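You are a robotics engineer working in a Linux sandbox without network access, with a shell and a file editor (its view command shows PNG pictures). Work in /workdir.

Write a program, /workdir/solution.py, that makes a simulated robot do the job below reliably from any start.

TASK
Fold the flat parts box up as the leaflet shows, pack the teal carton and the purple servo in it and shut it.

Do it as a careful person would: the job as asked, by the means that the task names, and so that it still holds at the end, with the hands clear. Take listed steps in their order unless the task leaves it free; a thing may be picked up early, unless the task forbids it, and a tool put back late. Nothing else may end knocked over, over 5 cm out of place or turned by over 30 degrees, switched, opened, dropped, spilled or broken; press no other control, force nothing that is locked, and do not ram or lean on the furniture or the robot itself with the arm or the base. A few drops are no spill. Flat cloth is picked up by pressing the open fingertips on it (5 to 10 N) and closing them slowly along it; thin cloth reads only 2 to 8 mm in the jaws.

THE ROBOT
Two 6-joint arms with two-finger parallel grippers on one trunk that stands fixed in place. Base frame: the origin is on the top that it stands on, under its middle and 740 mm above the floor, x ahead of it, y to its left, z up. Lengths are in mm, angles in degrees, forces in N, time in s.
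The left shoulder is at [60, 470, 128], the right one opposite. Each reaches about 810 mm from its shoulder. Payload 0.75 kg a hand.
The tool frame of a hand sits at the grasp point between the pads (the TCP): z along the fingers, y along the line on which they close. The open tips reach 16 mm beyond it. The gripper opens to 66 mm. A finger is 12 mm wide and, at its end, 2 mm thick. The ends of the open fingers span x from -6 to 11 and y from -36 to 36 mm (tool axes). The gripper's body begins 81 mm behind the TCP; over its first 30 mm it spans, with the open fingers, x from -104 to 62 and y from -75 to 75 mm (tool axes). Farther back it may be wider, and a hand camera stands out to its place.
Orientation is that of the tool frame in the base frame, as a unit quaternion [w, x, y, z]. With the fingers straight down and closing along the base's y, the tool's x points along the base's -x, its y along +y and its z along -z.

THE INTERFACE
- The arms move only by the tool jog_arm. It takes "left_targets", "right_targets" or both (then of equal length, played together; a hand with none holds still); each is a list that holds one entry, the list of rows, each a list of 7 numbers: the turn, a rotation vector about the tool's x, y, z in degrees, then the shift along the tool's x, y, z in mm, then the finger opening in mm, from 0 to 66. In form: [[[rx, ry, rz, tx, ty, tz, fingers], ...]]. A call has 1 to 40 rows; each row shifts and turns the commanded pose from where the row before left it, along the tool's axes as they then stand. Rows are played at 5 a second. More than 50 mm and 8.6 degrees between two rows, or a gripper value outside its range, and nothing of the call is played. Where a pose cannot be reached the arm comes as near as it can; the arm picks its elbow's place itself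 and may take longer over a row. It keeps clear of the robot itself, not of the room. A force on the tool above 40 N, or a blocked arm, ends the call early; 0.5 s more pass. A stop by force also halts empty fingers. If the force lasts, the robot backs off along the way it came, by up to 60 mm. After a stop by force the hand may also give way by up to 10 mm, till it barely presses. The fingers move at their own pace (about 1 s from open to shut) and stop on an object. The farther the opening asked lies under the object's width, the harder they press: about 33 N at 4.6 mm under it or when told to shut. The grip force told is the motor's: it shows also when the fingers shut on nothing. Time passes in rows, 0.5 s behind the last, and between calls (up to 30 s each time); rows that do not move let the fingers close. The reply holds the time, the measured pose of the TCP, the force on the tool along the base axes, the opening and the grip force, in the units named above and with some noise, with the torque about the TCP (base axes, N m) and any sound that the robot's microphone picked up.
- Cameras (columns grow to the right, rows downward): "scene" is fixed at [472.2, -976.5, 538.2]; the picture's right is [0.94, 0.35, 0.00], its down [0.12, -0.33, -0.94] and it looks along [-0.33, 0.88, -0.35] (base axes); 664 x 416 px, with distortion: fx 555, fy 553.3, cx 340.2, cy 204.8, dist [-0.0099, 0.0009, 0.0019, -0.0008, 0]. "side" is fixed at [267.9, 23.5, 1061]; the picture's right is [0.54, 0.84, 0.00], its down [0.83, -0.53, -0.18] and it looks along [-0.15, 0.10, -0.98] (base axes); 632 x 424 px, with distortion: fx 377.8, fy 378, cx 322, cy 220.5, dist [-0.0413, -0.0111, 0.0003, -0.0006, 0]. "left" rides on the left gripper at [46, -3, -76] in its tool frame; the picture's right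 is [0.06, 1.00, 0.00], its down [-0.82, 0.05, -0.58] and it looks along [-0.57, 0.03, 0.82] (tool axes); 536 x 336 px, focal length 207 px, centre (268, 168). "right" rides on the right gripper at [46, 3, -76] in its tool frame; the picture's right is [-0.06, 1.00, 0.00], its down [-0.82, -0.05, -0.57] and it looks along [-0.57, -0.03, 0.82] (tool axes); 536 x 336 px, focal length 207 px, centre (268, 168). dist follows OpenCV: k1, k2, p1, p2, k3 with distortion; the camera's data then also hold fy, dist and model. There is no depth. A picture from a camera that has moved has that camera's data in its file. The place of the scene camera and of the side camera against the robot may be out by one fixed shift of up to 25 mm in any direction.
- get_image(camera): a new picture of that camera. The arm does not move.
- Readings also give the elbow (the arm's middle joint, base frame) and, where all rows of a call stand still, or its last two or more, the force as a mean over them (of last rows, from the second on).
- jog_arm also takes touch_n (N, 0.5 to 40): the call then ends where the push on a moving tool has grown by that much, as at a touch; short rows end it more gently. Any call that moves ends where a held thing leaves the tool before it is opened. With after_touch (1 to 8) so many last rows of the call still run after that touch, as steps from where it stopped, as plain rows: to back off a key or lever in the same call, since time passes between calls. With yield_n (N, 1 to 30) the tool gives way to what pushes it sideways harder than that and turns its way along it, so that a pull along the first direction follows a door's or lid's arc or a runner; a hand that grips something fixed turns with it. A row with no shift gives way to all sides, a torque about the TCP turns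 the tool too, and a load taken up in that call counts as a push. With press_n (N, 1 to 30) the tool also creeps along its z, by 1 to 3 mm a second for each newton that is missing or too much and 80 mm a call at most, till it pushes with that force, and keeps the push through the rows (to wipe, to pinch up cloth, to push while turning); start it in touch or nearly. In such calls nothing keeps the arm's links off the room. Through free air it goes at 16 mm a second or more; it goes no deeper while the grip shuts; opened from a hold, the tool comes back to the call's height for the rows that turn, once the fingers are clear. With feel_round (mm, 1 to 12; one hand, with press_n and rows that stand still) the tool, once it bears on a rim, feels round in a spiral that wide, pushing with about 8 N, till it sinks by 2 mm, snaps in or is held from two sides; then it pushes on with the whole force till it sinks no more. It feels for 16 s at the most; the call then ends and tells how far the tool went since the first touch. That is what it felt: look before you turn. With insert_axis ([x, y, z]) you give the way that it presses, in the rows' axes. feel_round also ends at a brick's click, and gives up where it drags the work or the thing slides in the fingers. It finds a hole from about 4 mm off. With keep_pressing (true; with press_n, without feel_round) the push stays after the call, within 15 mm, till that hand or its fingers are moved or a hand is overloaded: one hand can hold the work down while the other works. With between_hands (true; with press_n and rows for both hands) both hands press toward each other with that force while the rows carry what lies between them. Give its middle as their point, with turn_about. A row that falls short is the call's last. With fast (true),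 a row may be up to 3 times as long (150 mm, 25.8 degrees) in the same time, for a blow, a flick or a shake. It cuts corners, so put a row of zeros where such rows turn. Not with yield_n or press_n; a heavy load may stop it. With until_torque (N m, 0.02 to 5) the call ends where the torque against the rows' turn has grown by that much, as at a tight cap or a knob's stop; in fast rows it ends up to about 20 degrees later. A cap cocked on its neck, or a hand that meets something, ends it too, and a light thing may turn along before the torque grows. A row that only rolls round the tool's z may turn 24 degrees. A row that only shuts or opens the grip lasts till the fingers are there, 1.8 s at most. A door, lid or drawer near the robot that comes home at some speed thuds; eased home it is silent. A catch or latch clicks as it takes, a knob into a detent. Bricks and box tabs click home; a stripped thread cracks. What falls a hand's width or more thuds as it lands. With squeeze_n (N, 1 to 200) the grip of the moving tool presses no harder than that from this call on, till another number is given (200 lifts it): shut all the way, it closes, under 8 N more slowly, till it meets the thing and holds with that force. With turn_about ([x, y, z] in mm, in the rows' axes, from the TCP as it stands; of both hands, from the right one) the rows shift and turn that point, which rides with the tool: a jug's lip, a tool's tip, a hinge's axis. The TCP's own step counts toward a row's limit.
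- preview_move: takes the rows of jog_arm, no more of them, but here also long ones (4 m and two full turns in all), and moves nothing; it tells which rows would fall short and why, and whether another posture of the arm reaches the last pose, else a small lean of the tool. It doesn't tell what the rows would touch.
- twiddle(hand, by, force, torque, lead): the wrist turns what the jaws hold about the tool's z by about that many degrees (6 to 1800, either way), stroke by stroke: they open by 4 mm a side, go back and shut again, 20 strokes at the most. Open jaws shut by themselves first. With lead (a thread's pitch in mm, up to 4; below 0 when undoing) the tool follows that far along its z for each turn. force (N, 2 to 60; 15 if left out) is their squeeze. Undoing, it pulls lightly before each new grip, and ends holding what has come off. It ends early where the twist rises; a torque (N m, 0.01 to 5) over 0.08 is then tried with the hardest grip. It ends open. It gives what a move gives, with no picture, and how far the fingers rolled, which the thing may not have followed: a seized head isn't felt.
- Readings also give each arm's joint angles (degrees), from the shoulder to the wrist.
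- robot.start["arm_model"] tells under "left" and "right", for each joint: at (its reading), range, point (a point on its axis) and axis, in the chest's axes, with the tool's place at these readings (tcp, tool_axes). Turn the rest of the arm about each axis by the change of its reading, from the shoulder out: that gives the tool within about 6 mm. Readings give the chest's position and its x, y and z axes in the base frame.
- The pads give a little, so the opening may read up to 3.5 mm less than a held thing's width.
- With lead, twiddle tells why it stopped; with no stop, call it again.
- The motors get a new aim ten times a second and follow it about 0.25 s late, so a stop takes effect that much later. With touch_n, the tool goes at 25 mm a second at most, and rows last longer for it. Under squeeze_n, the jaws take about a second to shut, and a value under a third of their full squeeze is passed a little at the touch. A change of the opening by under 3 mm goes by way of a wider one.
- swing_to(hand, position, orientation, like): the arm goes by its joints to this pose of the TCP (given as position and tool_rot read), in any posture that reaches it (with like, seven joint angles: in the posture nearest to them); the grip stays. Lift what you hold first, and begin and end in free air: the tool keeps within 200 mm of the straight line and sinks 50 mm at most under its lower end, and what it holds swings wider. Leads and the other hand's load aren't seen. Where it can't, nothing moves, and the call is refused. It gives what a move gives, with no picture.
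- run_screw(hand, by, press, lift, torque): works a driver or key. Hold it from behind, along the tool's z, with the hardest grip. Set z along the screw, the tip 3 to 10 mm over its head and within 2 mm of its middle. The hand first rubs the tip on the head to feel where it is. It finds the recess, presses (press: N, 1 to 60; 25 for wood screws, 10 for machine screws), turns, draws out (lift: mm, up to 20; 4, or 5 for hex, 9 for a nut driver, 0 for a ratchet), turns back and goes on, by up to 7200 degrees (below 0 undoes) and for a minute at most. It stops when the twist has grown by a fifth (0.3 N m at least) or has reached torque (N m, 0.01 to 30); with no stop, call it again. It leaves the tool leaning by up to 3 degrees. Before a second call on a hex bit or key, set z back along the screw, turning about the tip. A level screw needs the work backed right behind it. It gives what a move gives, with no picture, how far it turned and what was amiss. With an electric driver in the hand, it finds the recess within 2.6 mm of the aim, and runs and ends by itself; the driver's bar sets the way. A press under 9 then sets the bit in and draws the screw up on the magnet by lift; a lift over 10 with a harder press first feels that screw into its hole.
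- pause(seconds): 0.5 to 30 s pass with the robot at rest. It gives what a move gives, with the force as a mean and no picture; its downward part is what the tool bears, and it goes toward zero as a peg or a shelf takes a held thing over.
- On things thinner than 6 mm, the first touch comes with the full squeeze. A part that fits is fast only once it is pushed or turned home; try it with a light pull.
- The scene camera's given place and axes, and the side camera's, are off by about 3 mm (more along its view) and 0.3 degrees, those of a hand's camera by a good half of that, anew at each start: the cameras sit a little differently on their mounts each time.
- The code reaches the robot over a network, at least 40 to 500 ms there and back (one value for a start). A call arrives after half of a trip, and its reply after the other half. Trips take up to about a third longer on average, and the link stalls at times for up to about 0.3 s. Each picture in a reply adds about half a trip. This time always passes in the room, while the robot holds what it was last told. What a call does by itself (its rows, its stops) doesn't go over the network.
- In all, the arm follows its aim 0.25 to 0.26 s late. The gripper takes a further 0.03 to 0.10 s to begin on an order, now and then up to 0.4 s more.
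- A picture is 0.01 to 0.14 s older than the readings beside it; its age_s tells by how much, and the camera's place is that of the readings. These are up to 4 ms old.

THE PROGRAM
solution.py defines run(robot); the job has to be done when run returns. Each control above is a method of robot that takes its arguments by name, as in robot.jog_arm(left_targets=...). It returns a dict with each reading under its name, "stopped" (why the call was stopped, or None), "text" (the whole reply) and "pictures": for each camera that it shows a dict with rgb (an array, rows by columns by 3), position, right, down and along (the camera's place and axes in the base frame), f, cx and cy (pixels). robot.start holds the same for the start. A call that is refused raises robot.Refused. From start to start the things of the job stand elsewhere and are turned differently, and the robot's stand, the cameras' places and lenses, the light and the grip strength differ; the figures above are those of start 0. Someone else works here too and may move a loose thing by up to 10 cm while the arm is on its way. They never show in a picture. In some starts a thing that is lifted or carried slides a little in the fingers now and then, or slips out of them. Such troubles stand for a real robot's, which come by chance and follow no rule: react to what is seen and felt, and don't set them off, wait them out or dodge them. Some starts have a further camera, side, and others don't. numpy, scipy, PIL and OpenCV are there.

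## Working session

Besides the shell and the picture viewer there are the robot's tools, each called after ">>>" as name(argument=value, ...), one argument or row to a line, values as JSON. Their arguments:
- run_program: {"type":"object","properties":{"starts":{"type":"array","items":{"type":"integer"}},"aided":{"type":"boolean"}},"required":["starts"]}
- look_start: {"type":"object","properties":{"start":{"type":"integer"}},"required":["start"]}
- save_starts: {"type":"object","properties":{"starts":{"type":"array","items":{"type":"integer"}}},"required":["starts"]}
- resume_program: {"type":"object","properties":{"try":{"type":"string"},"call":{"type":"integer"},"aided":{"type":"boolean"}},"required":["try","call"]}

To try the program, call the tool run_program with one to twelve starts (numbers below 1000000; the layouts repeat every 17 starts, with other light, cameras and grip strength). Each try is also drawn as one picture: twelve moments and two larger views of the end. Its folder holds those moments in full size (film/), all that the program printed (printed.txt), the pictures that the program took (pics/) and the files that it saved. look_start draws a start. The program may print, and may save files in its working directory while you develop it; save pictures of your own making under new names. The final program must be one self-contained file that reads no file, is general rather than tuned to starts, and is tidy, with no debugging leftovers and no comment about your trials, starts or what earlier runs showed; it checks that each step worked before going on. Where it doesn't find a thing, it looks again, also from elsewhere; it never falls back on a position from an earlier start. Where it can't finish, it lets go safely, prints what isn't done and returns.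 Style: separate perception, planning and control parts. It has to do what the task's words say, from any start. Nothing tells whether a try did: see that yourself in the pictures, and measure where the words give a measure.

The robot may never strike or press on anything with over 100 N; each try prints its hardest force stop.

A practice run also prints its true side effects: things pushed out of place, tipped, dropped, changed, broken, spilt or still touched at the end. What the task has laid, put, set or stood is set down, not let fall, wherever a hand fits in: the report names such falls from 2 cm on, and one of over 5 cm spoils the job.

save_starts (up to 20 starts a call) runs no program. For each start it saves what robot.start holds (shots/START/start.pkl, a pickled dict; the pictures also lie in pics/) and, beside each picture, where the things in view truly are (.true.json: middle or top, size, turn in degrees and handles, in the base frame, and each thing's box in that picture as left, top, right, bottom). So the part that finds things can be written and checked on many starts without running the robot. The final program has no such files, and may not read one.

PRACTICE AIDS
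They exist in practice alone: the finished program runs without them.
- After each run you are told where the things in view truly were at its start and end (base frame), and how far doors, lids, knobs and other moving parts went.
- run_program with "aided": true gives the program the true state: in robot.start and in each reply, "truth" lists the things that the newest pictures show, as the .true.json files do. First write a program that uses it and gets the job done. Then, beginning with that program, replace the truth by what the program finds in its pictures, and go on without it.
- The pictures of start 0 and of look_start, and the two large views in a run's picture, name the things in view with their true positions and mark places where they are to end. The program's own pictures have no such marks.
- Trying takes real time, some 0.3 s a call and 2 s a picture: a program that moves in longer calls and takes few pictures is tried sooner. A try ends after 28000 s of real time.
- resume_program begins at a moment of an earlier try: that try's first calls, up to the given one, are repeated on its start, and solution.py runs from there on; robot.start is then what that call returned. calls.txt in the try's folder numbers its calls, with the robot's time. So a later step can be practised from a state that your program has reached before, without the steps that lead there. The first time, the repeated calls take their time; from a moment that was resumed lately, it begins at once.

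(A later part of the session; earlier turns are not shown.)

```bash
cd /workdir; cat src/m_control.py src/p_plan.py
```

```text
# ======================================================================================
# Control
# ======================================================================================

# A true tool frame in the base frame and a finger opening; None keeps the one before.
Pose = namedtuple("Pose", "frame opening", defaults=(None, None))
STILL = Pose()
WRIST, REACH = 200.0, 588.0  # from the wrist to the TCP, and at most to the shoulder


class Arms:
    """Moves the hands to true poses, allowing for the errors that the tracker has seen."""

    def __init__(self, robot, tracker, reading):
        self.robot, self.tracker, self.reading = robot, tracker, reading
        self.aim = {hand: tool_frame(reading, hand) for hand in HANDS}
        self.asked = {hand: OPEN for hand in HANDS}
        self.last_shot = dict(self.aim)
        self.mount_errors = {hand: [] for hand in HANDS}
        self.pressing = {}
        self.clicks = 0
        self.shoulder = {hand: vec(*robot.start["arm_model"][hand]["point"][1]) + reading["chest position"]
                         for hand in HANDS}

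    def tool(self, hand):
        return self.tracker.true_tool(hand, tool_frame(self.reading, hand))

    def goal(self, hand):
        return self.tracker.true_tool(hand, self.aim[hand])

    def opening(self, hand):
        return self.reading[hand + "_gripper_width"]

    def force(self, hand):
        return vec(*self.reading[hand + "_ft_force"])

    def roll(self, hand, frame):
        """How far the wrist is rolled from its middle, where the camera faces the shoulder."""
        home = self.shoulder[hand] - frame(vec(0, 0, -WRIST))
        return wrap(heading(frame.axes[:, 0]) - heading(home))

    def raised(self, hand, frame, height):
        """The frame at this height, or as high as the arm reaches there."""
        wrist = frame(vec(0, 0, -WRIST)) - self.shoulder[hand]
        spare = np.sqrt(max(0.0, REACH ** 2 - wrist[:2] @ wrist[:2])) - wrist[2]
        return Frame(frame.axes, frame.origin + Z * min(height - frame.origin[2], max(spare, 0.0)))

    def rows(self, hand, poses, step, turn_step):
        """Rows that lead through the poses, and the aim and opening at their end."""
        here, opening, rows = self.aim[hand], self.asked[hand], []
        for pose in poses:
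            there = here if pose.frame is None else self.tracker.read_tool(hand, pose.frame)
            wanted = opening if pose.opening is None else float(np.clip(pose.opening, 0, OPEN))
            shift, twist = there.origin - here.origin, rotation_vector(here.axes.T @ there.axes)
            count = int(max(1, np.ceil(norm(shift) / step), np.ceil(norm(twist) / turn_step)))
            for i in range(count):
                axes = here.axes @ turn(twist * i / count)
                rows.append([*map(float, twist / count), *map(float, shift @ axes / count), wanted])
            here, opening = there, wanted
        return rows, here, opening

    def move(self, hand, poses, step=40.0, turn_step=8.0, free=False, **options):
        """Play the poses; tells whether the hand was neither stopped nor held short."""
        rows, aim, self.asked[hand] = self.rows(hand, poses, step, turn_step)
        for first in range(0, len(rows), 40):
            self.reading = self.robot.jog_arm(**{hand + "_targets": [rows[first:first + 40]]},
                                              **options)
            self.clicks += str(self.reading.get("heard")).count("click")
            if self.reading["stopped"] or "out of reach" in self.reading["text"]:
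                self.aim[hand] = tool_frame(self.reading, hand)
                for other in set(self.pressing) - {hand} if self.reading["stopped"] else ():
                    self.press_anew(other)
                return False
        lag = tool_frame(self.reading, hand).origin - aim.origin
        if "press_n" in options:
            axis = aim.axes @ options["insert_axis"]
            aim = Frame(aim.axes, aim.origin + axis * (lag @ axis + 4))
        elif free:
            aim = Frame(aim.axes, aim.origin + 0.4 * lag)
        self.aim[hand] = aim
        return True

    def reaches(self, hand, poses):
        rows = self.rows(hand, poses, 150, 30)[0]
        return "fall short" not in self.robot.preview_move(**{hand + "_targets": [rows]})["text"]

    def is_near(self, hand, frame, distance=25.0):
        offset = frame.relative(self.tool(hand))
        return norm(offset.origin) < distance and norm(rotation_vector(offset.axes)) < 12

    def travel(self, hand, pose, height=130.0):
        """Up, across and down to a pose, rolling the wrist the way that it has room for."""
        there = pose.frame
        for _ in range(2):
            here, top = self.goal(hand), max(height, there.origin[2])
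            path = [Pose(self.raised(hand, here, top))] if here.origin[2] < top - 5 else []
            rolled = self.roll(hand, there) - self.roll(hand, here)
            if abs(rolled) > 130:
                halfway = Frame(turn(rolled / 2 * Z) @ here.axes, (here.origin + there.origin) / 2)
                path.append(Pose(self.raised(hand, halfway, top)))
            path += [Pose(self.raised(hand, there, top), pose.opening), pose, STILL]
            if self.move(hand, path, step=48, free=True) or self.is_near(hand, there, 15):
                return
            if "can't take that pose" in self.reading["text"] or abs(self.reading[hand + "_joint angles"][4]) > 100:
                self.unwind(hand, self.raised(hand, there, top))
        raise Snag(f"the {hand} hand could not get to its place")

    def unwind(self, hand, frame):
        """Go to a frame by the joints, back into the arm's usual posture."""
        read = self.tracker.read_tool(hand, frame)
        x, y, z, w = map(float, Rotation.from_matrix(read.axes).as_quat())
        like = list(self.reading[hand + "_joint angles"])
        like[4:] = 0.0, 60.0, 0.0
        try:
            self.reading = self.robot.swing_to(hand=hand, position=list(map(float, read.origin)),
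                                               orientation=[w, x, y, z], like=like)
        except self.robot.Refused:
            return
        self.aim[hand] = tool_frame(self.reading, hand) if self.reading["stopped"] else read

    def lift(self, hand, height=130.0, opening=None):
        self.pressing.pop(hand, None)
        here = self.goal(hand)
        rise = max(0.0, self.raised(hand, here, height).origin[2] - here.origin[2])
        self.move(hand, [self.shifted(hand, Z * min(rise, 20)), self.shifted(hand, Z * rise, opening)],
                  step=25, free=True)

    def settle(self, hand, pose, tolerance=2.5):
        """Go to a pose in free air and take out what the soft joints leave of the way."""
        done = self.move(hand, [pose], step=25)
        for _ in range(2):
            lag = self.tool(hand).origin - pose.frame.origin
            if not done or norm(lag) < tolerance:
                break
            self.aim[hand] = Frame(self.aim[hand].axes, self.aim[hand].origin + 0.8 * lag)
            done = self.move(hand, [pose])
        if not done and not self.is_near(hand, pose.frame, 10):
            raise Snag(f"the {hand} hand was held up on its way")

    def follow(self, hand, poses, most=(12, 12, 32), gain=0.7, step=6.0):
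        """Go through the poses one by one, leading the soft arm by what it has lagged."""
        lead, most = self.goal(hand).origin - self.tool(hand).origin, vec(*most)
        for pose in poses:
            led = Frame(pose.frame.axes, pose.frame.origin + lead.clip(-most, most))
            done = self.move(hand, [Pose(led, pose.opening)], step=step, turn_step=4)
            lead = (lead.clip(-most, most) + gain * (pose.frame.origin - self.tool(hand).origin)) * done

    def relax(self, hand):
        """Command the place where the hand is, so that it stops pushing."""
        self.move(hand, [Pose(Frame(self.goal(hand).axes, self.tool(hand).origin))], step=15)

    def press(self, hand, newtons, poses, direction=-Z, **options):
        axis = self.goal(hand).axes.T @ unit(direction)
        return self.move(hand, poses, press_n=newtons, insert_axis=list(map(float, axis)), **options)

    def eased(self, hand, direction):
        """A push downward also shoves the tip away from the shoulder; this one does not."""
        home = unit((self.shoulder[hand] - self.tool(hand).origin) * [1, 1, 0])
        return direction + 0.25 * max(0.0, -direction[2]) * home

    def downward(self, hand):
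        return self.eased(hand, -Z)

    def keep_pressing(self, hand, newtons, rows):
        """Press down and stay so; the push is renewed when the other hand's stop ends it."""
        self.pressing.pop(hand, None)
        if rows:
            self.press(hand, 7, [STILL] * rows, self.downward(hand))
        self.press(hand, newtons / 2, [STILL] * 2, self.downward(hand), keep_pressing=True)
        for _ in range(3):
            if not self.press(hand, newtons, [STILL] * 4, self.downward(hand), keep_pressing=True):
                newtons *= 0.75
            elif self.force(hand)[2] > 0.9 * newtons:
                break
        log('   holds', hand, newtons, ii(self.force(hand)))
        self.pressing[hand] = newtons

    def press_anew(self, hand):
        """A stop has ended the hand's push and left it sagging: right it and press again."""
        axes, newtons = self.goal(hand).axes, self.pressing.pop(hand)
        self.aim[hand] = tool_frame(self.reading, hand)
        self.press(hand, 7, [Pose(Frame(axes, self.tool(hand).origin)), STILL, STILL], self.downward(hand))
        self.keep_pressing(hand, newtons, 0)

    def slide(self, hand, shift):
        """Draw pressing fingertips over the table, leading the soft arm until they are there."""
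        def level(v):
            return v * [1, 1, 0]

        def press_towards(step):
            self.press(hand, 6, [self.shifted(hand, step), STILL], self.downward(hand), step=9)

        goal = self.tool(hand)(Z * TIP) + shift
        press_towards(level(self.tool(hand).origin - self.goal(hand).origin) + shift + 6 * unit(shift))
        for _ in range(4):
            rest = level(goal - self.tool(hand)(Z * TIP))
            if norm(rest) < 3.5:
                break
            press_towards(unit(rest) * min(norm(rest) + 2, 12))
        log('   slid', ii(shift[:2]), 'rest', ii(rest[:2]), 'lead', ii(self.goal(hand).origin - self.tool(hand).origin), ii(self.force(hand)))
        press_towards(0.8 * level(self.tool(hand).origin - self.goal(hand).origin))
        return shift - level(goal - self.tool(hand)(Z * TIP))

    def shifted(self, hand, shift, opening=None):
        goal = self.goal(hand)
        return Pose(Frame(goal.axes, goal.origin + shift), opening)

    def wait(self, seconds):
        self.reading = self.robot.pause(seconds=seconds)

    def shot(self, hand):
        now, before = tool_frame(self.reading, hand), self.last_shot[hand]
        self.tracker.loosen_hand(hand, norm(now.origin - before.origin),
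                                 norm(rotation_vector(now.axes.T @ before.axes)))
        self.last_shot[hand] = now
        picture = self.robot.get_image(camera=hand)["pictures"][hand]
        return Shot(hand, picture, self.reading, self.mount_errors[hand])




# ======================================================================================
# Planning
# ======================================================================================


class Bench:
    """Poses and moves that all steps share. The near hand is on the lid's side of the box,
    the far hand on the side of the front wall."""

    def __init__(self, robot, reading):
        self.tracker = Tracker()
        self.arms = Arms(robot, self.tracker, reading)
        self.near, self.far = HANDS
        self.lane = 1.0  # the sign of y on the near hand's half of the table
        self.sightings = {}
        self.carried = None
        self.grip_height = 0.0  # of the near fingertips on the side that they hold
        self.flap_rest = 0.0  # the angle to which the lid's flap springs back

    # ---- poses in the box frame

    def axes(self, hand, lean_x=0.0, lean_y=0.0, roll=0.0):
        """Tool axes whose body leans towards +X and +Y; unrolled, it closes along X."""
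        home = 1 if hand == self.near else -1
        upright = np.column_stack([home * Y, home * X, -Z])
        return turn([-lean_y, lean_x, 0]) @ turn(roll * Z) @ upright

    def across(self, hand, lean_y=0.0):
        """Tool axes that close along Y, with the gripper's bracket away from the mast."""
        home = 1 if hand == self.near else -1
        return self.axes(hand, 0, lean_y, 90 * home * self.lane)

    def at(self, tip, axes, opening, towards=None, frame=None):
        """The pose that has the fingertips at a point of the box frame: their middle, or
        the one finger that lies in the direction `towards`."""
        finger = 0 if towards is None else np.sign(axes[:, 1] @ towards)
        tool = Frame(axes, np.asarray(tip, float) - axes @ vec(0, finger * opening / 2, TIP))
        return Pose((frame or self.tracker.box()).carry(tool), opening)

    def view(self, hand, x, y, z=100, lean_y=0.0):
        return lambda: self.at((x, y, z), self.axes(hand, 0, lean_y), OPEN)

    def on_panel(self, name, point, **folds):
        """Where a point of the flat blank lies in the box frame with these folds changed."""
        angles = [folds.get(each, self.tracker.angle(each)) for each in NAMES]
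        return panel_frames(angles)[name](point)

    def riding(self, name, tip, axes, opening, folds):
        """A pose that rides on a panel, given in the flat blank, with these folds changed."""
        angles = [folds.get(each, self.tracker.angle(each)) for each in NAMES]
        return self.at(tip, axes, opening, frame=self.tracker.box().carry(panel_frames(angles)[name]))

    def tip(self, hand, towards=None):
        tool = self.tracker.box().relative(self.arms.tool(hand))
        finger = 0 if towards is None else np.sign(tool.axes[:, 1] @ towards)
        return tool(vec(0, finger * self.arms.opening(hand) / 2, TIP))

    def station(self, x, y):
        """A place for the box, with its lid towards the near arm."""
        return Frame(turn((90 - self.lane * 90) * Z), vec(x, self.lane * y, 0))

    def askew(self, station):
        return wrap(heading(station.axes[:, 0]) - self.tracker.state[5])

    def overview(self, hand, x=130, y=250, z=195):
        """A pose that looks down on the hand's own half of the table."""
        side = 1 if hand == "left" else -1
        axes = turn(side * 8 * X) @ np.column_stack([side * Y, side * X, -Z])
        return self.at((x, side * y, z), axes, OPEN, frame=BASE)

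    # ---- looking

    def is_packed(self, item):
        x, y, _ = self.tracker.box().inside(self.sightings[item.name].place)
        return abs(x) < 80 and abs(y) < 72

    def look(self, hand):
        held = self.arms.pressing or self.arms.asked[self.near] == 0
        return self.tracker.correct(self.arms.shot(hand), loose=not held)

    def look_again(self, hand):
        """The box was not recognised: look from higher up and farther back."""
        back = self.tracker.box().axes @ (Y if hand == self.near else -Y)
        for _ in range(3):
            goal = self.arms.goal(hand)
            higher = self.arms.raised(hand, goal, goal.origin[2] + 45)
            self.arms.move(hand, [Pose(higher), Pose(Frame(goal.axes, higher.origin + 25 * back), OPEN), STILL],
                           free=True)
            self.tracker.loosen_folds(4)
            if self.tracker.correct(self.arms.shot(hand), loose=True):
                return
        raise Snag("the box is not to be seen")

    def hover(self, hand, pose, height=130.0):
        """Go to a pose that depends on where the box is, until a look from there agrees."""
        lost = False
        for _ in range(4):
            aimed = pose()
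            self.arms.travel(hand, aimed, height)
            if not self.look(hand) and not lost:
                lost = True
                self.look_again(hand)
            elif norm(pose().frame.origin - aimed.frame.origin) < 30:
                return
        raise Snag("the box does not stay in one place")

    def measure(self, hand, name, views=()):
        """Look from here, then from other places, until a doubted fold's angle is clear."""
        self.look(hand)
        for view in views:
            if name not in self.tracker.votes:
                break
            self.arms.travel(hand, view(), height=100)
            self.look(hand)
        self.tracker.expect(name, self.tracker.angle(name), 4 if name in self.tracker.votes else 2)
        return self.tracker.angle(name)

    def insist(self, hand, failure, step, *arguments, attempts=3, height=130.0):
        """Repeat a step, which is told the attempt's number, until it reports success."""
        for attempt in range(attempts):
            try:
                if step(*arguments, attempt):
                    return
            except Snag as snag:
                log('  SNAG', snag)
                if attempt == attempts - 1:
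                    raise Unfinished(f"{failure}: {snag}") from snag
                if self.carried:
                    self.set_down()
                self.arms.lift(hand, height, OPEN)
                self.tracker.loosen_box(8, 2)
        raise Unfinished(failure)

    # ---- holding and moving the blank

    def park(self, hand):
        """Back to the hand's own end of the box, out of the other's way."""
        home = 1 if hand == self.near else -1
        self.arms.travel(hand, self.view(hand, 0, 150 if home > 0 else -230, 150, home * 10)())

    def hold(self, hand, x, y, axes, opening, newtons):
        """Press the blank to the table and keep it so."""
        self.hover(hand, lambda: self.at((x, y, 85), axes, OPEN))
        self.arms.move(hand, [self.at((x, y, 80), axes, opening), STILL, STILL,
                              self.at((x, y, 16), axes, opening)], step=20)
        self.arms.keep_pressing(hand, newtons, 7)
        self.tracker.loosen_box(6, 1.5)

    def let_go(self, hand):
        if self.arms.asked[hand] == 0:
            self.arms.relax(hand)
            self.arms.move(hand, [Pose(None, 40), STILL])
        self.arms.lift(hand)
        self.tracker.loosen_box(10, 2)

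    def set_down(self):
        """Lower what is held until it bears, then let it go."""
        hand, arms = self.far, self.arms
        for _ in range(3):
            before = arms.tool(hand).origin[2]
            arms.press(hand, 4, [STILL] * 6, arms.downward(hand))
            if before - arms.tool(hand).origin[2] < 2.5:
                break
        log('  set down', ii(arms.tool(hand)(Z * TIP)), ii(arms.force(hand)))
        arms.relax(hand)
        arms.move(hand, [Pose(None, arms.opening(hand) + 16), STILL, arms.shifted(hand, Z * 30)], step=10)
        self.carried = None
        arms.lift(hand, 115, OPEN)

    def drag(self, hand, station, tolerance=8):
        """Pull the box to a station under the fingertips that hold it."""
        arms, newtons = self.arms, self.arms.pressing[hand]
        shift = (station.origin - self.tracker.box().origin) * [1, 1, 0]
        if norm(shift) > tolerance:
            self.tracker.state[:3] += arms.slide(hand, shift)
            self.tracker.loosen_box(4, 2)
            arms.keep_pressing(hand, newtons, 0)

    def nudge(self, spot, shift):
        """Draw the blank along under one fingertip of the near hand; tells how far it went.
        `shift` is asked for once the hand has had a look."""
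        hand, arms = self.near, self.arms

        def finger(z):
            return self.at((*spot, z), self.axes(hand, -6 * self.lane), OPEN, -self.lane * X)

        self.hover(hand, lambda: finger(90), height=90)
        wanted = shift() * [1, 1, 0]
        if norm(wanted) < 10:
            return 0 * wanted
        arms.move(hand, [finger(14)], step=20)
        arms.press(hand, 6, [STILL] * 6, arms.downward(hand))
        moved = arms.slide(hand, wanted)
        arms.lift(hand, 90)
        return moved

    def slide_box(self, station, pivot):
        """Bring one point of the blank to where it belongs at a station."""
        for _ in range(4):
            moved = self.nudge((-25 * self.lane, 35), lambda: station(pivot) - self.tracker.box()(pivot))
            self.tracker.state[:3] += moved
            self.tracker.loosen_box(min(6, norm(moved)), min(3, norm(moved)))
            if norm((station(pivot) - self.tracker.box()(pivot))[:2]) < 12:
                return
        raise Snag("the blank does not slide to the work place")

    def square(self, station):
        """Turn the blank about the far hand's fingertips until it lies as the station does."""
        tracker, spot = self.tracker, vec(-35 * self.lane, 110, 0)
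        for _ in range(3):
            if abs(self.askew(station)) < 4.5:
                return
            self.arms.keep_pressing(self.far, 7, 0)
            pivot = self.tip(self.far) * [1, 1, 0]
            moved = self.nudge(spot[:2], lambda: (station.axes - tracker.box().axes) @ (spot - pivot))
            lever = tracker.box().axes @ (spot - pivot)
            yaw = tracker.state[5] + wrap(heading(lever + moved) - heading(lever))
            tracker.place_box(*(tracker.box()(pivot) - turn(yaw * Z) @ pivot)[:2], yaw, 8, 3)
            self.hover(self.near, self.view(self.near, 0, 70), height=100)
            log('   squared', ii(tracker.state[[0, 1, 5]]), true_box())
```

```bash
cd /workdir; W=170 dev/C 084_start109 bend_flap | head -32; W=170 dev/C 084_start111 bend_flap | head -32
```

```text
# 084_start109
== bend_flap call 499 t757
 L71l 110/214 (165 -25 179) T(166 -29 179) flap=-12/5
 >back_u2039 t770 back=37 lid=34 flap=-12 w-=94 w+=91 (1 153 45) F(2 7 2) g36/0 lean(-1 51) T(166 -29 2 179 0)
 L72l 62/123 (165 -25 179) T(166 -29 179) e+-~87 flap=-12/5
#509 twist_flap2051 F (-2 144 250) lag(0 0 0) F(2 -12 -5) g66 q(78 46 18 8 82 76) left hand out of reach, approached as far as the arm can: row 10 (row 10: the arm is str
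#511 twist_flap2052 F (-0 182 208) lag(0 0 0) F(0 -3 2) g66 q(79 54 12 8 76 76) left hand out of reach, approached as far as the arm can: row 4 (row 4: the arm is stretch
 >twist_2053 t780 back=38 lid=34 flap=-12 w-=94 w+=91 (-0 182 208) F(0 -3 2) g66/0 lean(-0 -38) T(166 -29 2 179 0)
 >twist_2055 t781 back=19 lid=35 flap=-10 w-=94 w+=91 (2 171 177) F(-7 29 5) g0/24 lean(-1 -37) T(173 41 2 177 0)
 >twist_2058 t785 back=19 lid=34 flap=-10 w-=94 w+=91 (2 169 164) F(3 -10 6) g0/23 lean(-0 -76) T(173 41 2 177 0)
 L73l 41/199 (165 -45 178) T(179 40 176) back=22/33 lid=31/34 flap=-12/100[-0]
== lower_lid call 520 t800
 !525 stopped in row 3 (left hand): the force on the tool passed i
#525 lower_lid2084 F (-5 -85 55) lag(0 0 0) F(-1 2 1) g36 q(65 10 137 133 32 -154) stopped in row 3 (left hand): the force on the tool passed its limit a
 >lower_2086 t811 back=35 lid=37 w+=91 (0 91 67) F(1 8 1) g36/0 lean(-0 51) T(183 20 2 178 0)
 >lower_2091 t816 back=57 lid=44 w+=91 (1 59 68) F(1 9 3) g36/0 lean(-0 51) T(183 20 2 178 0)
 front finger (-5 -85 55)
 >lower_2103 t822 back=60 lid=47 w+=91 (-1 47 73) F(3 6 1) g64/0 lean(-0 39) T(184 40 2 178 0)
== tuck_flap call 537 t822
 choose [('(32 121)', '(92 54 98)'), ('(33 133)', '(83 64 99)'), ('(32 128)', '(87 61 98)')]
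 C74l (174 -48 178) T(184 40 178) back=60/92 lid=47/54 flap=-12/98
 >watch_2116 t824 back=60 lid=47 flap=-12 w-=94 w+=91 (9 -146 161) F(3 -6 -3) g66/0 lean(-0 -39) T(184 40 2 178 0)
 L75l 22/103 (178 -67 178) T(186 43 177) e+-~87 top=85/82 inner=95/102 back=59/92 lid=44/55 flap=-14/105
 >push_f2134 t840 back=44 lid=46 flap=-13 w-=94 w+=91 (1 -52 101) F(-4 13 -1) g38/0 lean(-0 -34) T(196 59 2 171 0)
 >push_f2136 t843 back=44 lid=46 flap=-13 w-=94 w+=91 (-0 -52 93) F(-4 11 -2) g37/0 lean(-1 -39) T(196 59 2 171 0)
 >push_f2138 t846 back=44 lid=46 flap=-13 w-=94 w+=91 (-0 -56 81) F(-3 7 -0) g38/0 lean(-0 -47) T(196 59 2 171 0)
 >push_f2140 t848 back=44 lid=46 flap=-13 w-=94 w+=91 (-2 -69 81) F(4 -11 -1) g46/0 lean(0 -25) T(196 59 2 171 0)
 choose [('(28 129)', '(90 69 41)'), ('(29 137)', '(90 68 98)'), ('(29 137)', '(93 64 97)')]
 C76l (176 -87 174) T(196 59 171) back=44/90 lid=46/69 flap=-13/41
 >watch_2116 t853 back=45 lid=46 flap=-13 w-=94 w+=91 (8 -154 167) F(-5 10 1) g66/0 lean(3 -40) T(196 59 2 171 0)
 choose [('(23 128)', '(86 72 98)'), ('(25 145)', '(91 71 18)'), ('(22 133)', '(88 75 15)')]
 C77l (170 -86 174) T(196 59 171) back=-99/86 lid=35/72 flap=-13/98
# 084_start111
== bend_flap call 559 t876
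 L88l 110/230 (169 -19 180) T(165 -20 -179) w+=94/101
 >back_u2039 t889 back=38 lid=44 flap=1 w-=94 w+=94 (1 146 48) F(3 5 0) g36/0 lean(-0 51) T(165 -20 2 -179 0)
 L89l 67/134 (169 -19 180) T(165 -20 -179) w+=94/101
 >twist_2053 t899 back=38 lid=44 flap=1 w-=94 w+=94 (-0 159 210) F(3 -17 -5) g66/0 lean(-0 -37) T(165 -20 2 -179 0)
 >twist_2055 t901 back=33 lid=56 flap=37 w-=94 w+=94 (0 143 195) F(-5 21 6) g2/31 lean(-0 -37) T(164 -29 2 -178 0)
 >twist_2058 t905 back=37 lid=40 flap=121 w-=94 w+=94 (-1 168 175) F(2 -11 7) g2/31 lean(-0 -75) T(163 -29 2 -180 0)
 L90l 105/210 (165 -23 179) T(162 -20 179) flap=68/73[5] w+=94/101
== lower_lid call 580 t919
 >lower_2086 t929 back=72 lid=54 w-=94 w+=93 (-0 90 68) F(2 9 4) g36/0 lean(0 51) T(162 -26 2 178 0)
 >lower_2091 t933 back=90 lid=64 flap=68 w-=94 w+=93 (-1 61 66) F(3 15 5) g36/1 lean(0 50) T(162 -25 2 178 0)
 front finger (-1 -84 47)
 >lower_2103 t940 back=87 lid=61 flap=68 w-=94 w+=93 (1 47 75) F(2 7 1) g64/0 lean(-0 38) T(162 -14 2 178 0)
== tuck_flap call 595 t940
 choose [('(46 114)', '(87 60 72)'), ('(45 117)', '(83 64 72)'), ('(45 120)', '(90 56 75)')]
 C91l (166 -20 178) T(162 -13 178) back=86/87 lid=61/60 flap=68/72
 >watch_2116 t942 back=86 lid=61 flap=68 w-=94 w+=93 (3 -136 164) F(5 -6 -4) g66/0 lean(0 -39) T(163 -12 2 178 0)
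 L92l 20/50 (163 -19 178) T(163 -12 178) back=86/87 lid=61/61 w+=93/101
 >push_f2134 t957 back=86 lid=70 flap=71 w-=94 w+=93 (2 -54 104) F(-4 13 0) g49/1 lean(-0 -14) T(163 -12 2 178 0)
 >push_f2136 t961 back=86 lid=72 flap=110 w-=94 w+=93 (-1 -47 95) F(-4 9 0) g38/1 lean(-0 -39) T(162 -12 2 178 0)
 >push_f2138 t964 back=86 lid=75 flap=115 w-=94 w+=93 (1 -51 83) F(-1 -0 4) g38/1 lean(-0 -47) T(162 -12 2 178 0)
 >push_f2140 t967 back=87 lid=81 flap=94 w-=94 w+=93 (2 -62 76) F(4 -8 -1) g46/0 lean(-0 -25) T(162 -12 2 178 0)
 choose [('(39 120)', '(92 78 101)'), ('(38 116)', '(85 87 88)'), ('(39 123)', '(88 82 94)')]
 C93l (160 -37 179) T(162 -12 178) back=87/92 lid=82/78 flap=94/101
 >watch_2116 t972 back=87 lid=82 flap=94 w-=94 w+=93 (-7 -157 175) F(-3 8 -0) g66/0 lean(1 -42) T(162 -12 2 178 0)
== shut_lid call 618 t972
 >press_2175 t987 back=88 lid=95 flap=85 w+=93 (-0 -56 67) F(-0 0 16) g36/0 lean(0 -26) T(162 -13 2 178 0)
 choose [('(41 117)', '(88 91 88)'), ('(41 117)', '(91 86 94)'), ('(36 112)', '(87 74 35)')]
 C94l (158 -31 178) T(162 -13 178) back=88/88 lid=93/91 flap=87/88
 >watch_2116 t998 back=88 lid=93 flap=87 w+=93 (-0 -126 174) F(-4 10 2) g66/0 lean(0 -40) T(162 -13 2 178 0)
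 >shut_l2184 t998 back=88 lid=93 flap=87 w+=93 (-0 -126 174) F(-4 10 2) g66/0 lean(0 -40) T(162 -13 2 178 0)
```

```bash
cd /workdir; for r in runs/08[24]*; do echo $r; grep ">twist_20\|>back_u" $r/log.txt | grep -v "twist_19" | sed 's/  */ /g' | cut -c1-130 | head -4; done
```

```text
runs/082_start86
runs/082_start87
 >back_u1973 t705 back=38 lid=49 flap=2 w-=93 w+=94 (-0 144 49) F(2 7 -0) g36/0 lean(1 52) T(153 -20 2 176 0)
runs/082_start88
 >back_u1973 t1031 back=40 lid=45 flap=2 w-=93 w+=96 (1 144 51) F(4 7 0) g36/0 lean(1 52) T(156 -20 2 178 0)
runs/082_start90
 >back_u1973 t736 back=40 lid=48 flap=-4 w-=95 w+=94 (0 144 49) F(-2 6 0) g36/0 lean(-1 52) T(149 12 2 3 0)
runs/082_start91
 >back_u1973 t938 back=38 lid=48 flap=-3 w-=94 w+=95 (-2 144 50) F(-3 7 2) g36/0 lean(0 51) T(161 26 2 1 0)
runs/082_start92
 >back_u1973 t760 back=43 lid=49 flap=2 w-=93 w+=92 (1 140 52) F(3 7 1) g36/0 lean(0 51) T(160 -32 2 -180 0)
runs/082_start94
 >back_u1973 t1037 back=41 lid=57 flap=-0 w-=96 w+=86 (3 137 48) F(6 3 3) g36/0 lean(-0 51) T(183 -31 2 -165 0)
runs/082_start95
 >back_u1973 t800 back=40 lid=46 flap=3 w-=94 w+=94 (1 144 48) F(4 7 2) g36/0 lean(0 50) T(161 -31 2 -179 0)
runs/084_start100
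 >back_u2039 t686 back=44 lid=39 flap=1 w-=92 w+=94 (1 145 50) F(4 5 -1) g36/0 lean(-0 51) T(175 -31 2 -175 0)
 >twist_2053 t696 back=44 lid=39 flap=1 w-=92 (-1 160 209) F(3 -21 -7) g66/0 lean(-0 -36) T(175 -31 2 -175 0)
 >twist_2055 t698 back=38 lid=46 flap=41 w-=92 (-1 146 193) F(-4 23 7) g2/25 lean(-0 -35) T(174 -27 2 -174 0)
 >twist_2058 t701 back=37 lid=39 flap=116 w-=92 (-12 163 180) F(1 -17 10) g2/25 lean(1 -76) T(168 -26 3 -176 1)
runs/084_start102
 >back_u2039 t813 back=44 lid=35 flap=1 w-=95 w+=92 (-1 141 55) F(-5 6 2) g36/0 lean(0 51) T(170 28 2 -1 0)
 >twist_2053 t823 back=46 lid=35 flap=1 w-=95 w+=92 (1 162 216) F(-4 -21 -6) g66/0 lean(-0 -38) T(170 28 2 -1 0)
 >twist_2055 t825 back=40 lid=37 flap=50 w-=95 w+=92 (0 143 200) F(6 26 6) g2/33 lean(0 -37) T(167 21 2 -1 0)
 >twist_2058 t829 back=41 lid=17 flap=134 w-=95 w+=92 (12 155 190) F(-2 -19 7) g2/34 lean(-1 -74) T(174 -1 6 1 3)
runs/084_start103
 >back_u2039 t818 back=38 lid=38 flap=4 w-=94 w+=98 (0 148 47) F(4 6 3) g36/0 lean(-1 51) T(175 -40 2 -177 0)
 >twist_2053 t827 back=39 lid=38 flap=4 w-=94 w+=98 (-1 169 216) F(2 -9 -0) g66/0 lean(0 -38) T(175 -40 2 -177 0)
 >twist_2055 t829 back=33 lid=48 flap=47 w-=94 w+=98 (0 154 191) F(-4 25 8) g2/32 lean(-0 -37) T(176 -37 2 -177 0)
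 >twist_2058 t833 back=35 lid=38 flap=124 w-=94 w+=98 (2 167 172) F(1 -10 7) g2/33 lean(0 -75) T(177 -35 2 -178 0)
runs/084_start109
 >back_u2039 t770 back=37 lid=34 flap=-12 w-=94 w+=91 (1 153 45) F(2 7 2) g36/0 lean(-1 51) T(166 -29 2 179 0)
 >twist_2053 t780 back=38 lid=34 flap=-12 w-=94 w+=91 (-0 182 208) F(0 -3 2) g66/0 lean(-0 -38) T(166 -29 2 179 0)
 >twist_2055 t781 back=19 lid=35 flap=-10 w-=94 w+=91 (2 171 177) F(-7 29 5) g0/24 lean(-1 -37) T(173 41 2 177 0)
 >twist_2058 t785 back=19 lid=34 flap=-10 w-=94 w+=91 (2 169 164) F(3 -10 6) g0/23 lean(-0 -76) T(173 41 2 177 0)
runs/084_start110
runs/084_start111
 >back_u2039 t889 back=38 lid=44 flap=1 w-=94 w+=94 (1 146 48) F(3 5 0) g36/0 lean(-0 51) T(165 -20 2 -179 0)
 >twist_2053 t899 back=38 lid=44 flap=1 w-=94 w+=94 (-0 159 210) F(3 -17 -5) g66/0 lean(-0 -37) T(165 -20 2 -179 0)
 >twist_2055 t901 back=33 lid=56 flap=37 w-=94 w+=94 (0 143 195) F(-5 21 6) g2/31 lean(-0 -37) T(164 -29 2 -178 0)
 >twist_2058 t905 back=37 lid=40 flap=121 w-=94 w+=94 (-1 168 175) F(2 -11 7) g2/31 lean(-0 -75) T(163 -29 2 -180 0)
runs/084_start86
 >back_u2039 t830 back=42 lid=37 flap=3 w-=92 w+=92 (0 148 48) F(5 6 3) g36/0 lean(0 51) T(184 -33 2 -174 0)
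 >twist_2053 t841 back=43 lid=37 flap=3 w-=92 w+=91 (0 170 207) F(2 -19 -4) g66/0 lean(-0 -38) T(184 -33 2 -174 0)
 >twist_2055 t844 back=41 lid=42 flap=43 w-=92 w+=91 (0 151 191) F(-3 25 5) g2/33 lean(-0 -36) T(183 -31 2 -174 0)
 >twist_2058 t848 back=40 lid=38 flap=113 w-=92 w+=91 (-1 166 185) F(1 -16 10) g2/33 lean(-0 -74) T(186 -34 3 -175 1)
runs/084_start94
 >back_u2039 t785 back=37 lid=41 flap=1 w-=92 w+=92 (1 147 48) F(4 5 0) g36/0 lean(-1 51) T(179 -25 2 -174 0)
 >twist_2053 t795 back=37 lid=41 flap=1 w-=92 w+=92 (-0 167 209) F(3 -21 -6) g66/0 lean(0 -38) T(179 -25 2 -174 0)
 >twist_2055 t797 back=30 lid=54 flap=43 w-=92 w+=92 (-1 150 196) F(-2 24 6) g2/26 lean(0 -37) T(178 -28 2 -174 0)
 >twist_2058 t799 back=31 lid=46 flap=80 w-=92 w+=92 (-2 155 184) F(-4 13 -0) g2/26 lean(0 -66) T(179 -29 2 -176 0)
```

```bash
cd /workdir; for s in 100 102 103 86; do W=140 dev/C 084_start$s tuck_flap | grep -v "^#[0-9]\|choose" | sed 's/ w[-+]=[0-9/]*//g' | sed -n '1,/== shut/p'; done
```

```text
# 084_start100
== tuck_flap call 449 t736
 C65l (170 -12 181) T(165 -8 -179) back=87/90 lid=56/53 flap=68/70
 >watch_2116 t738 back=87 lid=56 flap=68 (-1 -146 159) F(4 -6 -4) g66/0 lean(0 -42) T(165 -6 2 -179 0)
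 L66l 19/46 (165 -12 179) T(165 -6 -179) e+-~86 back=86/90 lid=56/53
 >push_f2134 t754 back=86 lid=70 flap=74 (1 -54 105) F(-4 12 1) g49/0 lean(-0 -15) T(165 -5 2 -179 0)
 >push_f2136 t758 back=86 lid=73 flap=110 (1 -50 95) F(-4 7 -0) g37/1 lean(0 -41) T(162 -6 2 -177 0)
 >push_f2138 t761 back=86 lid=77 flap=113 (-1 -54 82) F(1 1 4) g38/2 lean(1 -49) T(162 -6 2 -177 0)
 >push_f2140 t763 back=87 lid=82 flap=94 (3 -63 76) F(3 -8 -0) g45/1 lean(0 -27) T(162 -1 2 -177 0)
 C67l (168 -12 180) T(162 1 -177) back=87/87 lid=83/71 flap=94/70
 >watch_2116 t768 back=87 lid=83 flap=94 (2 -133 162) F(-4 9 2) g66/0 lean(-0 -45) T(162 1 2 -177 0)
 L68l LOST 7/44 (168 -12 180) T(162 1 -177) lid=83/71 flap=94/70
 L69l 27/57 (166 -13 179) T(162 1 -177) back=87/94 lid=83/78 flap=94/77
 L70l 25/56 (166 -12 180) T(162 1 -177) back=87/94 lid=83/77 flap=94/77
 >push_f2134 t790 back=87 lid=83 flap=94 (1 -60 102) F(-4 13 0) g47/0 lean(-0 -20) T(162 1 2 -177 0)
 >push_f2136 t794 back=87 lid=86 flap=92 (1 -51 96) F(-5 11 -2) g35/0 lean(-0 -44) T(161 -4 2 -177 0)
 >push_f2138 t797 back=88 lid=91 flap=89 (-3 -54 80) F(1 1 5) g36/0 lean(1 -52) T(162 -4 2 -177 0)
 >push_f2140 t799 back=88 lid=93 flap=87 (2 -68 74) F(3 -9 -1) g46/0 lean(0 -26) T(161 7 2 -177 0)
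 C71l (165 7 181) T(161 10 -177) back=88/89 lid=93/89 flap=87/88
 >watch_2116 t804 back=88 lid=93 flap=87 (-6 -106 162) F(-4 10 0) g66/0 lean(-3 -39) T(161 10 2 -177 0)
== shut_lid call 496 t804
# 084_start102
== tuck_flap call 530 t867
 C75r (160 7 -2) T(155 12 -2) back=90/88 lid=57/59 flap=68/73
 >watch_2116 t869 back=90 lid=56 flap=68 (-4 -129 165) F(-2 -5 -4) g66/0 lean(-1 -40) T(155 11 2 -2 0)
 L76r 20/47 (159 6 -2) T(155 10 -2) e+-~85 front=90/86 back=90/88 lid=56/60
 >push_f2134 t885 back=90 lid=65 flap=77 (-1 -55 104) F(2 12 0) g49/0 lean(-0 -15) T(155 10 2 -2 0)
 >push_f2136 t889 back=90 lid=69 flap=105 (0 -48 95) F(4 9 -1) g37/0 lean(0 -39) T(155 9 2 -2 0)
 >push_f2138 t893 back=89 lid=75 flap=102 (0 -52 82) F(-1 -2 2) g31/3 lean(-0 -48) T(155 8 2 -2 0)
 >push_f2140 t895 back=90 lid=77 flap=97 (1 -62 77) F(-2 -8 -0) g46/1 lean(-0 -25) T(155 8 2 -2 0)
 C77r (159 4 -2) T(155 7 -2) back=88/91 lid=58/55 flap=79/76
 >watch_2116 t900 back=88 lid=58 flap=79 (-0 -132 169) F(2 8 2) g66/0 lean(0 -38) T(155 7 2 -2 0)
 L78r 26/52 (159 5 -1) T(155 7 -2) front=90/85 back=88/91 lid=58/54 flap=79/77
 >push_f2134 t917 back=89 lid=70 flap=79 (-1 -57 102) F(2 13 1) g47/0 lean(-0 -19) T(155 7 2 -2 0)
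 >push_f2136 t922 back=88 lid=73 flap=106 (-0 -50 96) F(4 7 0) g34/3 lean(0 -43) T(155 7 2 -2 0)
 >push_f2138 t926 back=88 lid=80 flap=102 (2 -52 82) F(-1 -0 9) g35/0 lean(-1 -51) T(155 7 2 -2 0)
 >push_f2140 t929 back=87 lid=83 flap=93 (-1 -65 74) F(-2 -5 1) g46/0 lean(-0 -26) T(153 -7 2 -2 0)
 C79r (163 11 -3) T(152 -11 -2) back=87/91 lid=81/76 flap=94/100
 >watch_2116 t935 back=87 lid=81 flap=94 (-1 -140 169) F(2 8 1) g66/0 lean(3 -43) T(152 -11 2 -2 0)
== shut_lid call 573 t935
# 084_start103
== tuck_flap call 543 t868
 C78l (177 -25 181) T(179 -23 180) back=90/82 lid=60/70 flap=70/69
 >watch_2116 t870 back=90 lid=59 flap=70 (1 -142 160) F(3 -6 -3) g66/0 lean(0 -40) T(179 -23 2 180 0)
 L79l 15/51 (177 -25 181) T(179 -22 180) back=90/82 lid=59/71
 >push_f2134 t886 back=90 lid=64 flap=76 (1 -48 104) F(-3 12 2) g50/0 lean(-0 -13) T(179 -22 2 180 0)
 >push_f2136 t890 back=89 lid=66 flap=111 (-1 -42 95) F(-3 8 0) g41/1 lean(-0 -40) T(179 -22 2 180 0)
 >push_f2138 t894 back=90 lid=71 flap=117 (-0 -44 83) F(-2 3 1) g37/2 lean(0 -47) T(179 -22 2 180 0)
 >push_f2140 t897 back=90 lid=76 flap=98 (0 -57 78) F(1 -8 0) g45/0 lean(0 -25) T(178 -21 2 180 0)
 C80l (178 -23 181) T(178 -19 180) back=87/82 lid=62/69 flap=73/70
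 >watch_2116 t902 back=87 lid=62 flap=73 (0 -131 164) F(-2 7 -0) g66/0 lean(-1 -38) T(178 -19 2 180 0)
 L81l 18/51 (178 -23 181) T(178 -19 180) back=87/82 lid=62/68
 >push_f2134 t918 back=87 lid=68 flap=75 (1 -49 104) F(-4 12 -0) g50/0 lean(-0 -13) T(178 -19 2 180 0)
 >push_f2136 t923 back=86 lid=71 flap=113 (-0 -42 94) F(-3 6 0) g37/3 lean(-0 -43) T(178 -19 2 180 0)
 >push_f2138 t927 back=86 lid=75 flap=116 (-0 -45 81) F(0 -3 2) g40/2 lean(0 -50) T(178 -19 2 180 0)
 >push_f2140 t929 back=87 lid=80 flap=94 (1 -56 78) F(3 -7 -1) g46/0 lean(0 -25) T(178 -19 2 180 0)
 C82l (178 -26 181) T(178 -19 180) back=87/88 lid=81/81 flap=94/93
 >watch_2116 t934 back=87 lid=81 flap=94 (-1 -136 158) F(-3 9 -0) g66/0 lean(-1 -41) T(178 -19 2 180 0)
== shut_lid call 586 t934
# 084_start86
== tuck_flap call 490 t889
 C68l (184 -20 182) T(185 -16 -177) back=90/88 lid=56/58 flap=67/67
 >watch_2116 t891 back=90 lid=56 flap=67 (6 -150 163) F(2 -2 -4) g66/0 lean(2 -43) T(185 -16 2 -177 0)
 L69l 23/50 (183 -20 182) T(185 -15 -177) inner=96/100 back=90/88 lid=56/58
 >push_f2134 t908 back=90 lid=65 flap=70 (1 -55 105) F(-3 12 0) g50/0 lean(0 -15) T(185 -15 2 -177 0)
 >push_f2136 t912 back=90 lid=69 flap=108 (0 -48 96) F(-3 8 -1) g38/0 lean(-0 -42) T(186 -15 2 -178 0)
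 >push_f2138 t916 back=89 lid=74 flap=111 (-2 -51 81) F(2 -1 5) g37/0 lean(1 -50) T(187 -15 2 -178 0)
 >push_f2140 t919 back=87 lid=80 flap=94 (-1 -63 77) F(3 -7 1) g45/0 lean(1 -28) T(186 -11 2 -178 0)
 C70l (183 -13 182) T(185 -9 -178) back=87/89 lid=81/77 flap=94/99
 >watch_2116 t925 back=87 lid=81 flap=94 (0 -128 167) F(-2 9 -0) g66/0 lean(-0 -42) T(185 -9 2 -178 0)
== shut_lid call 513 t925
```

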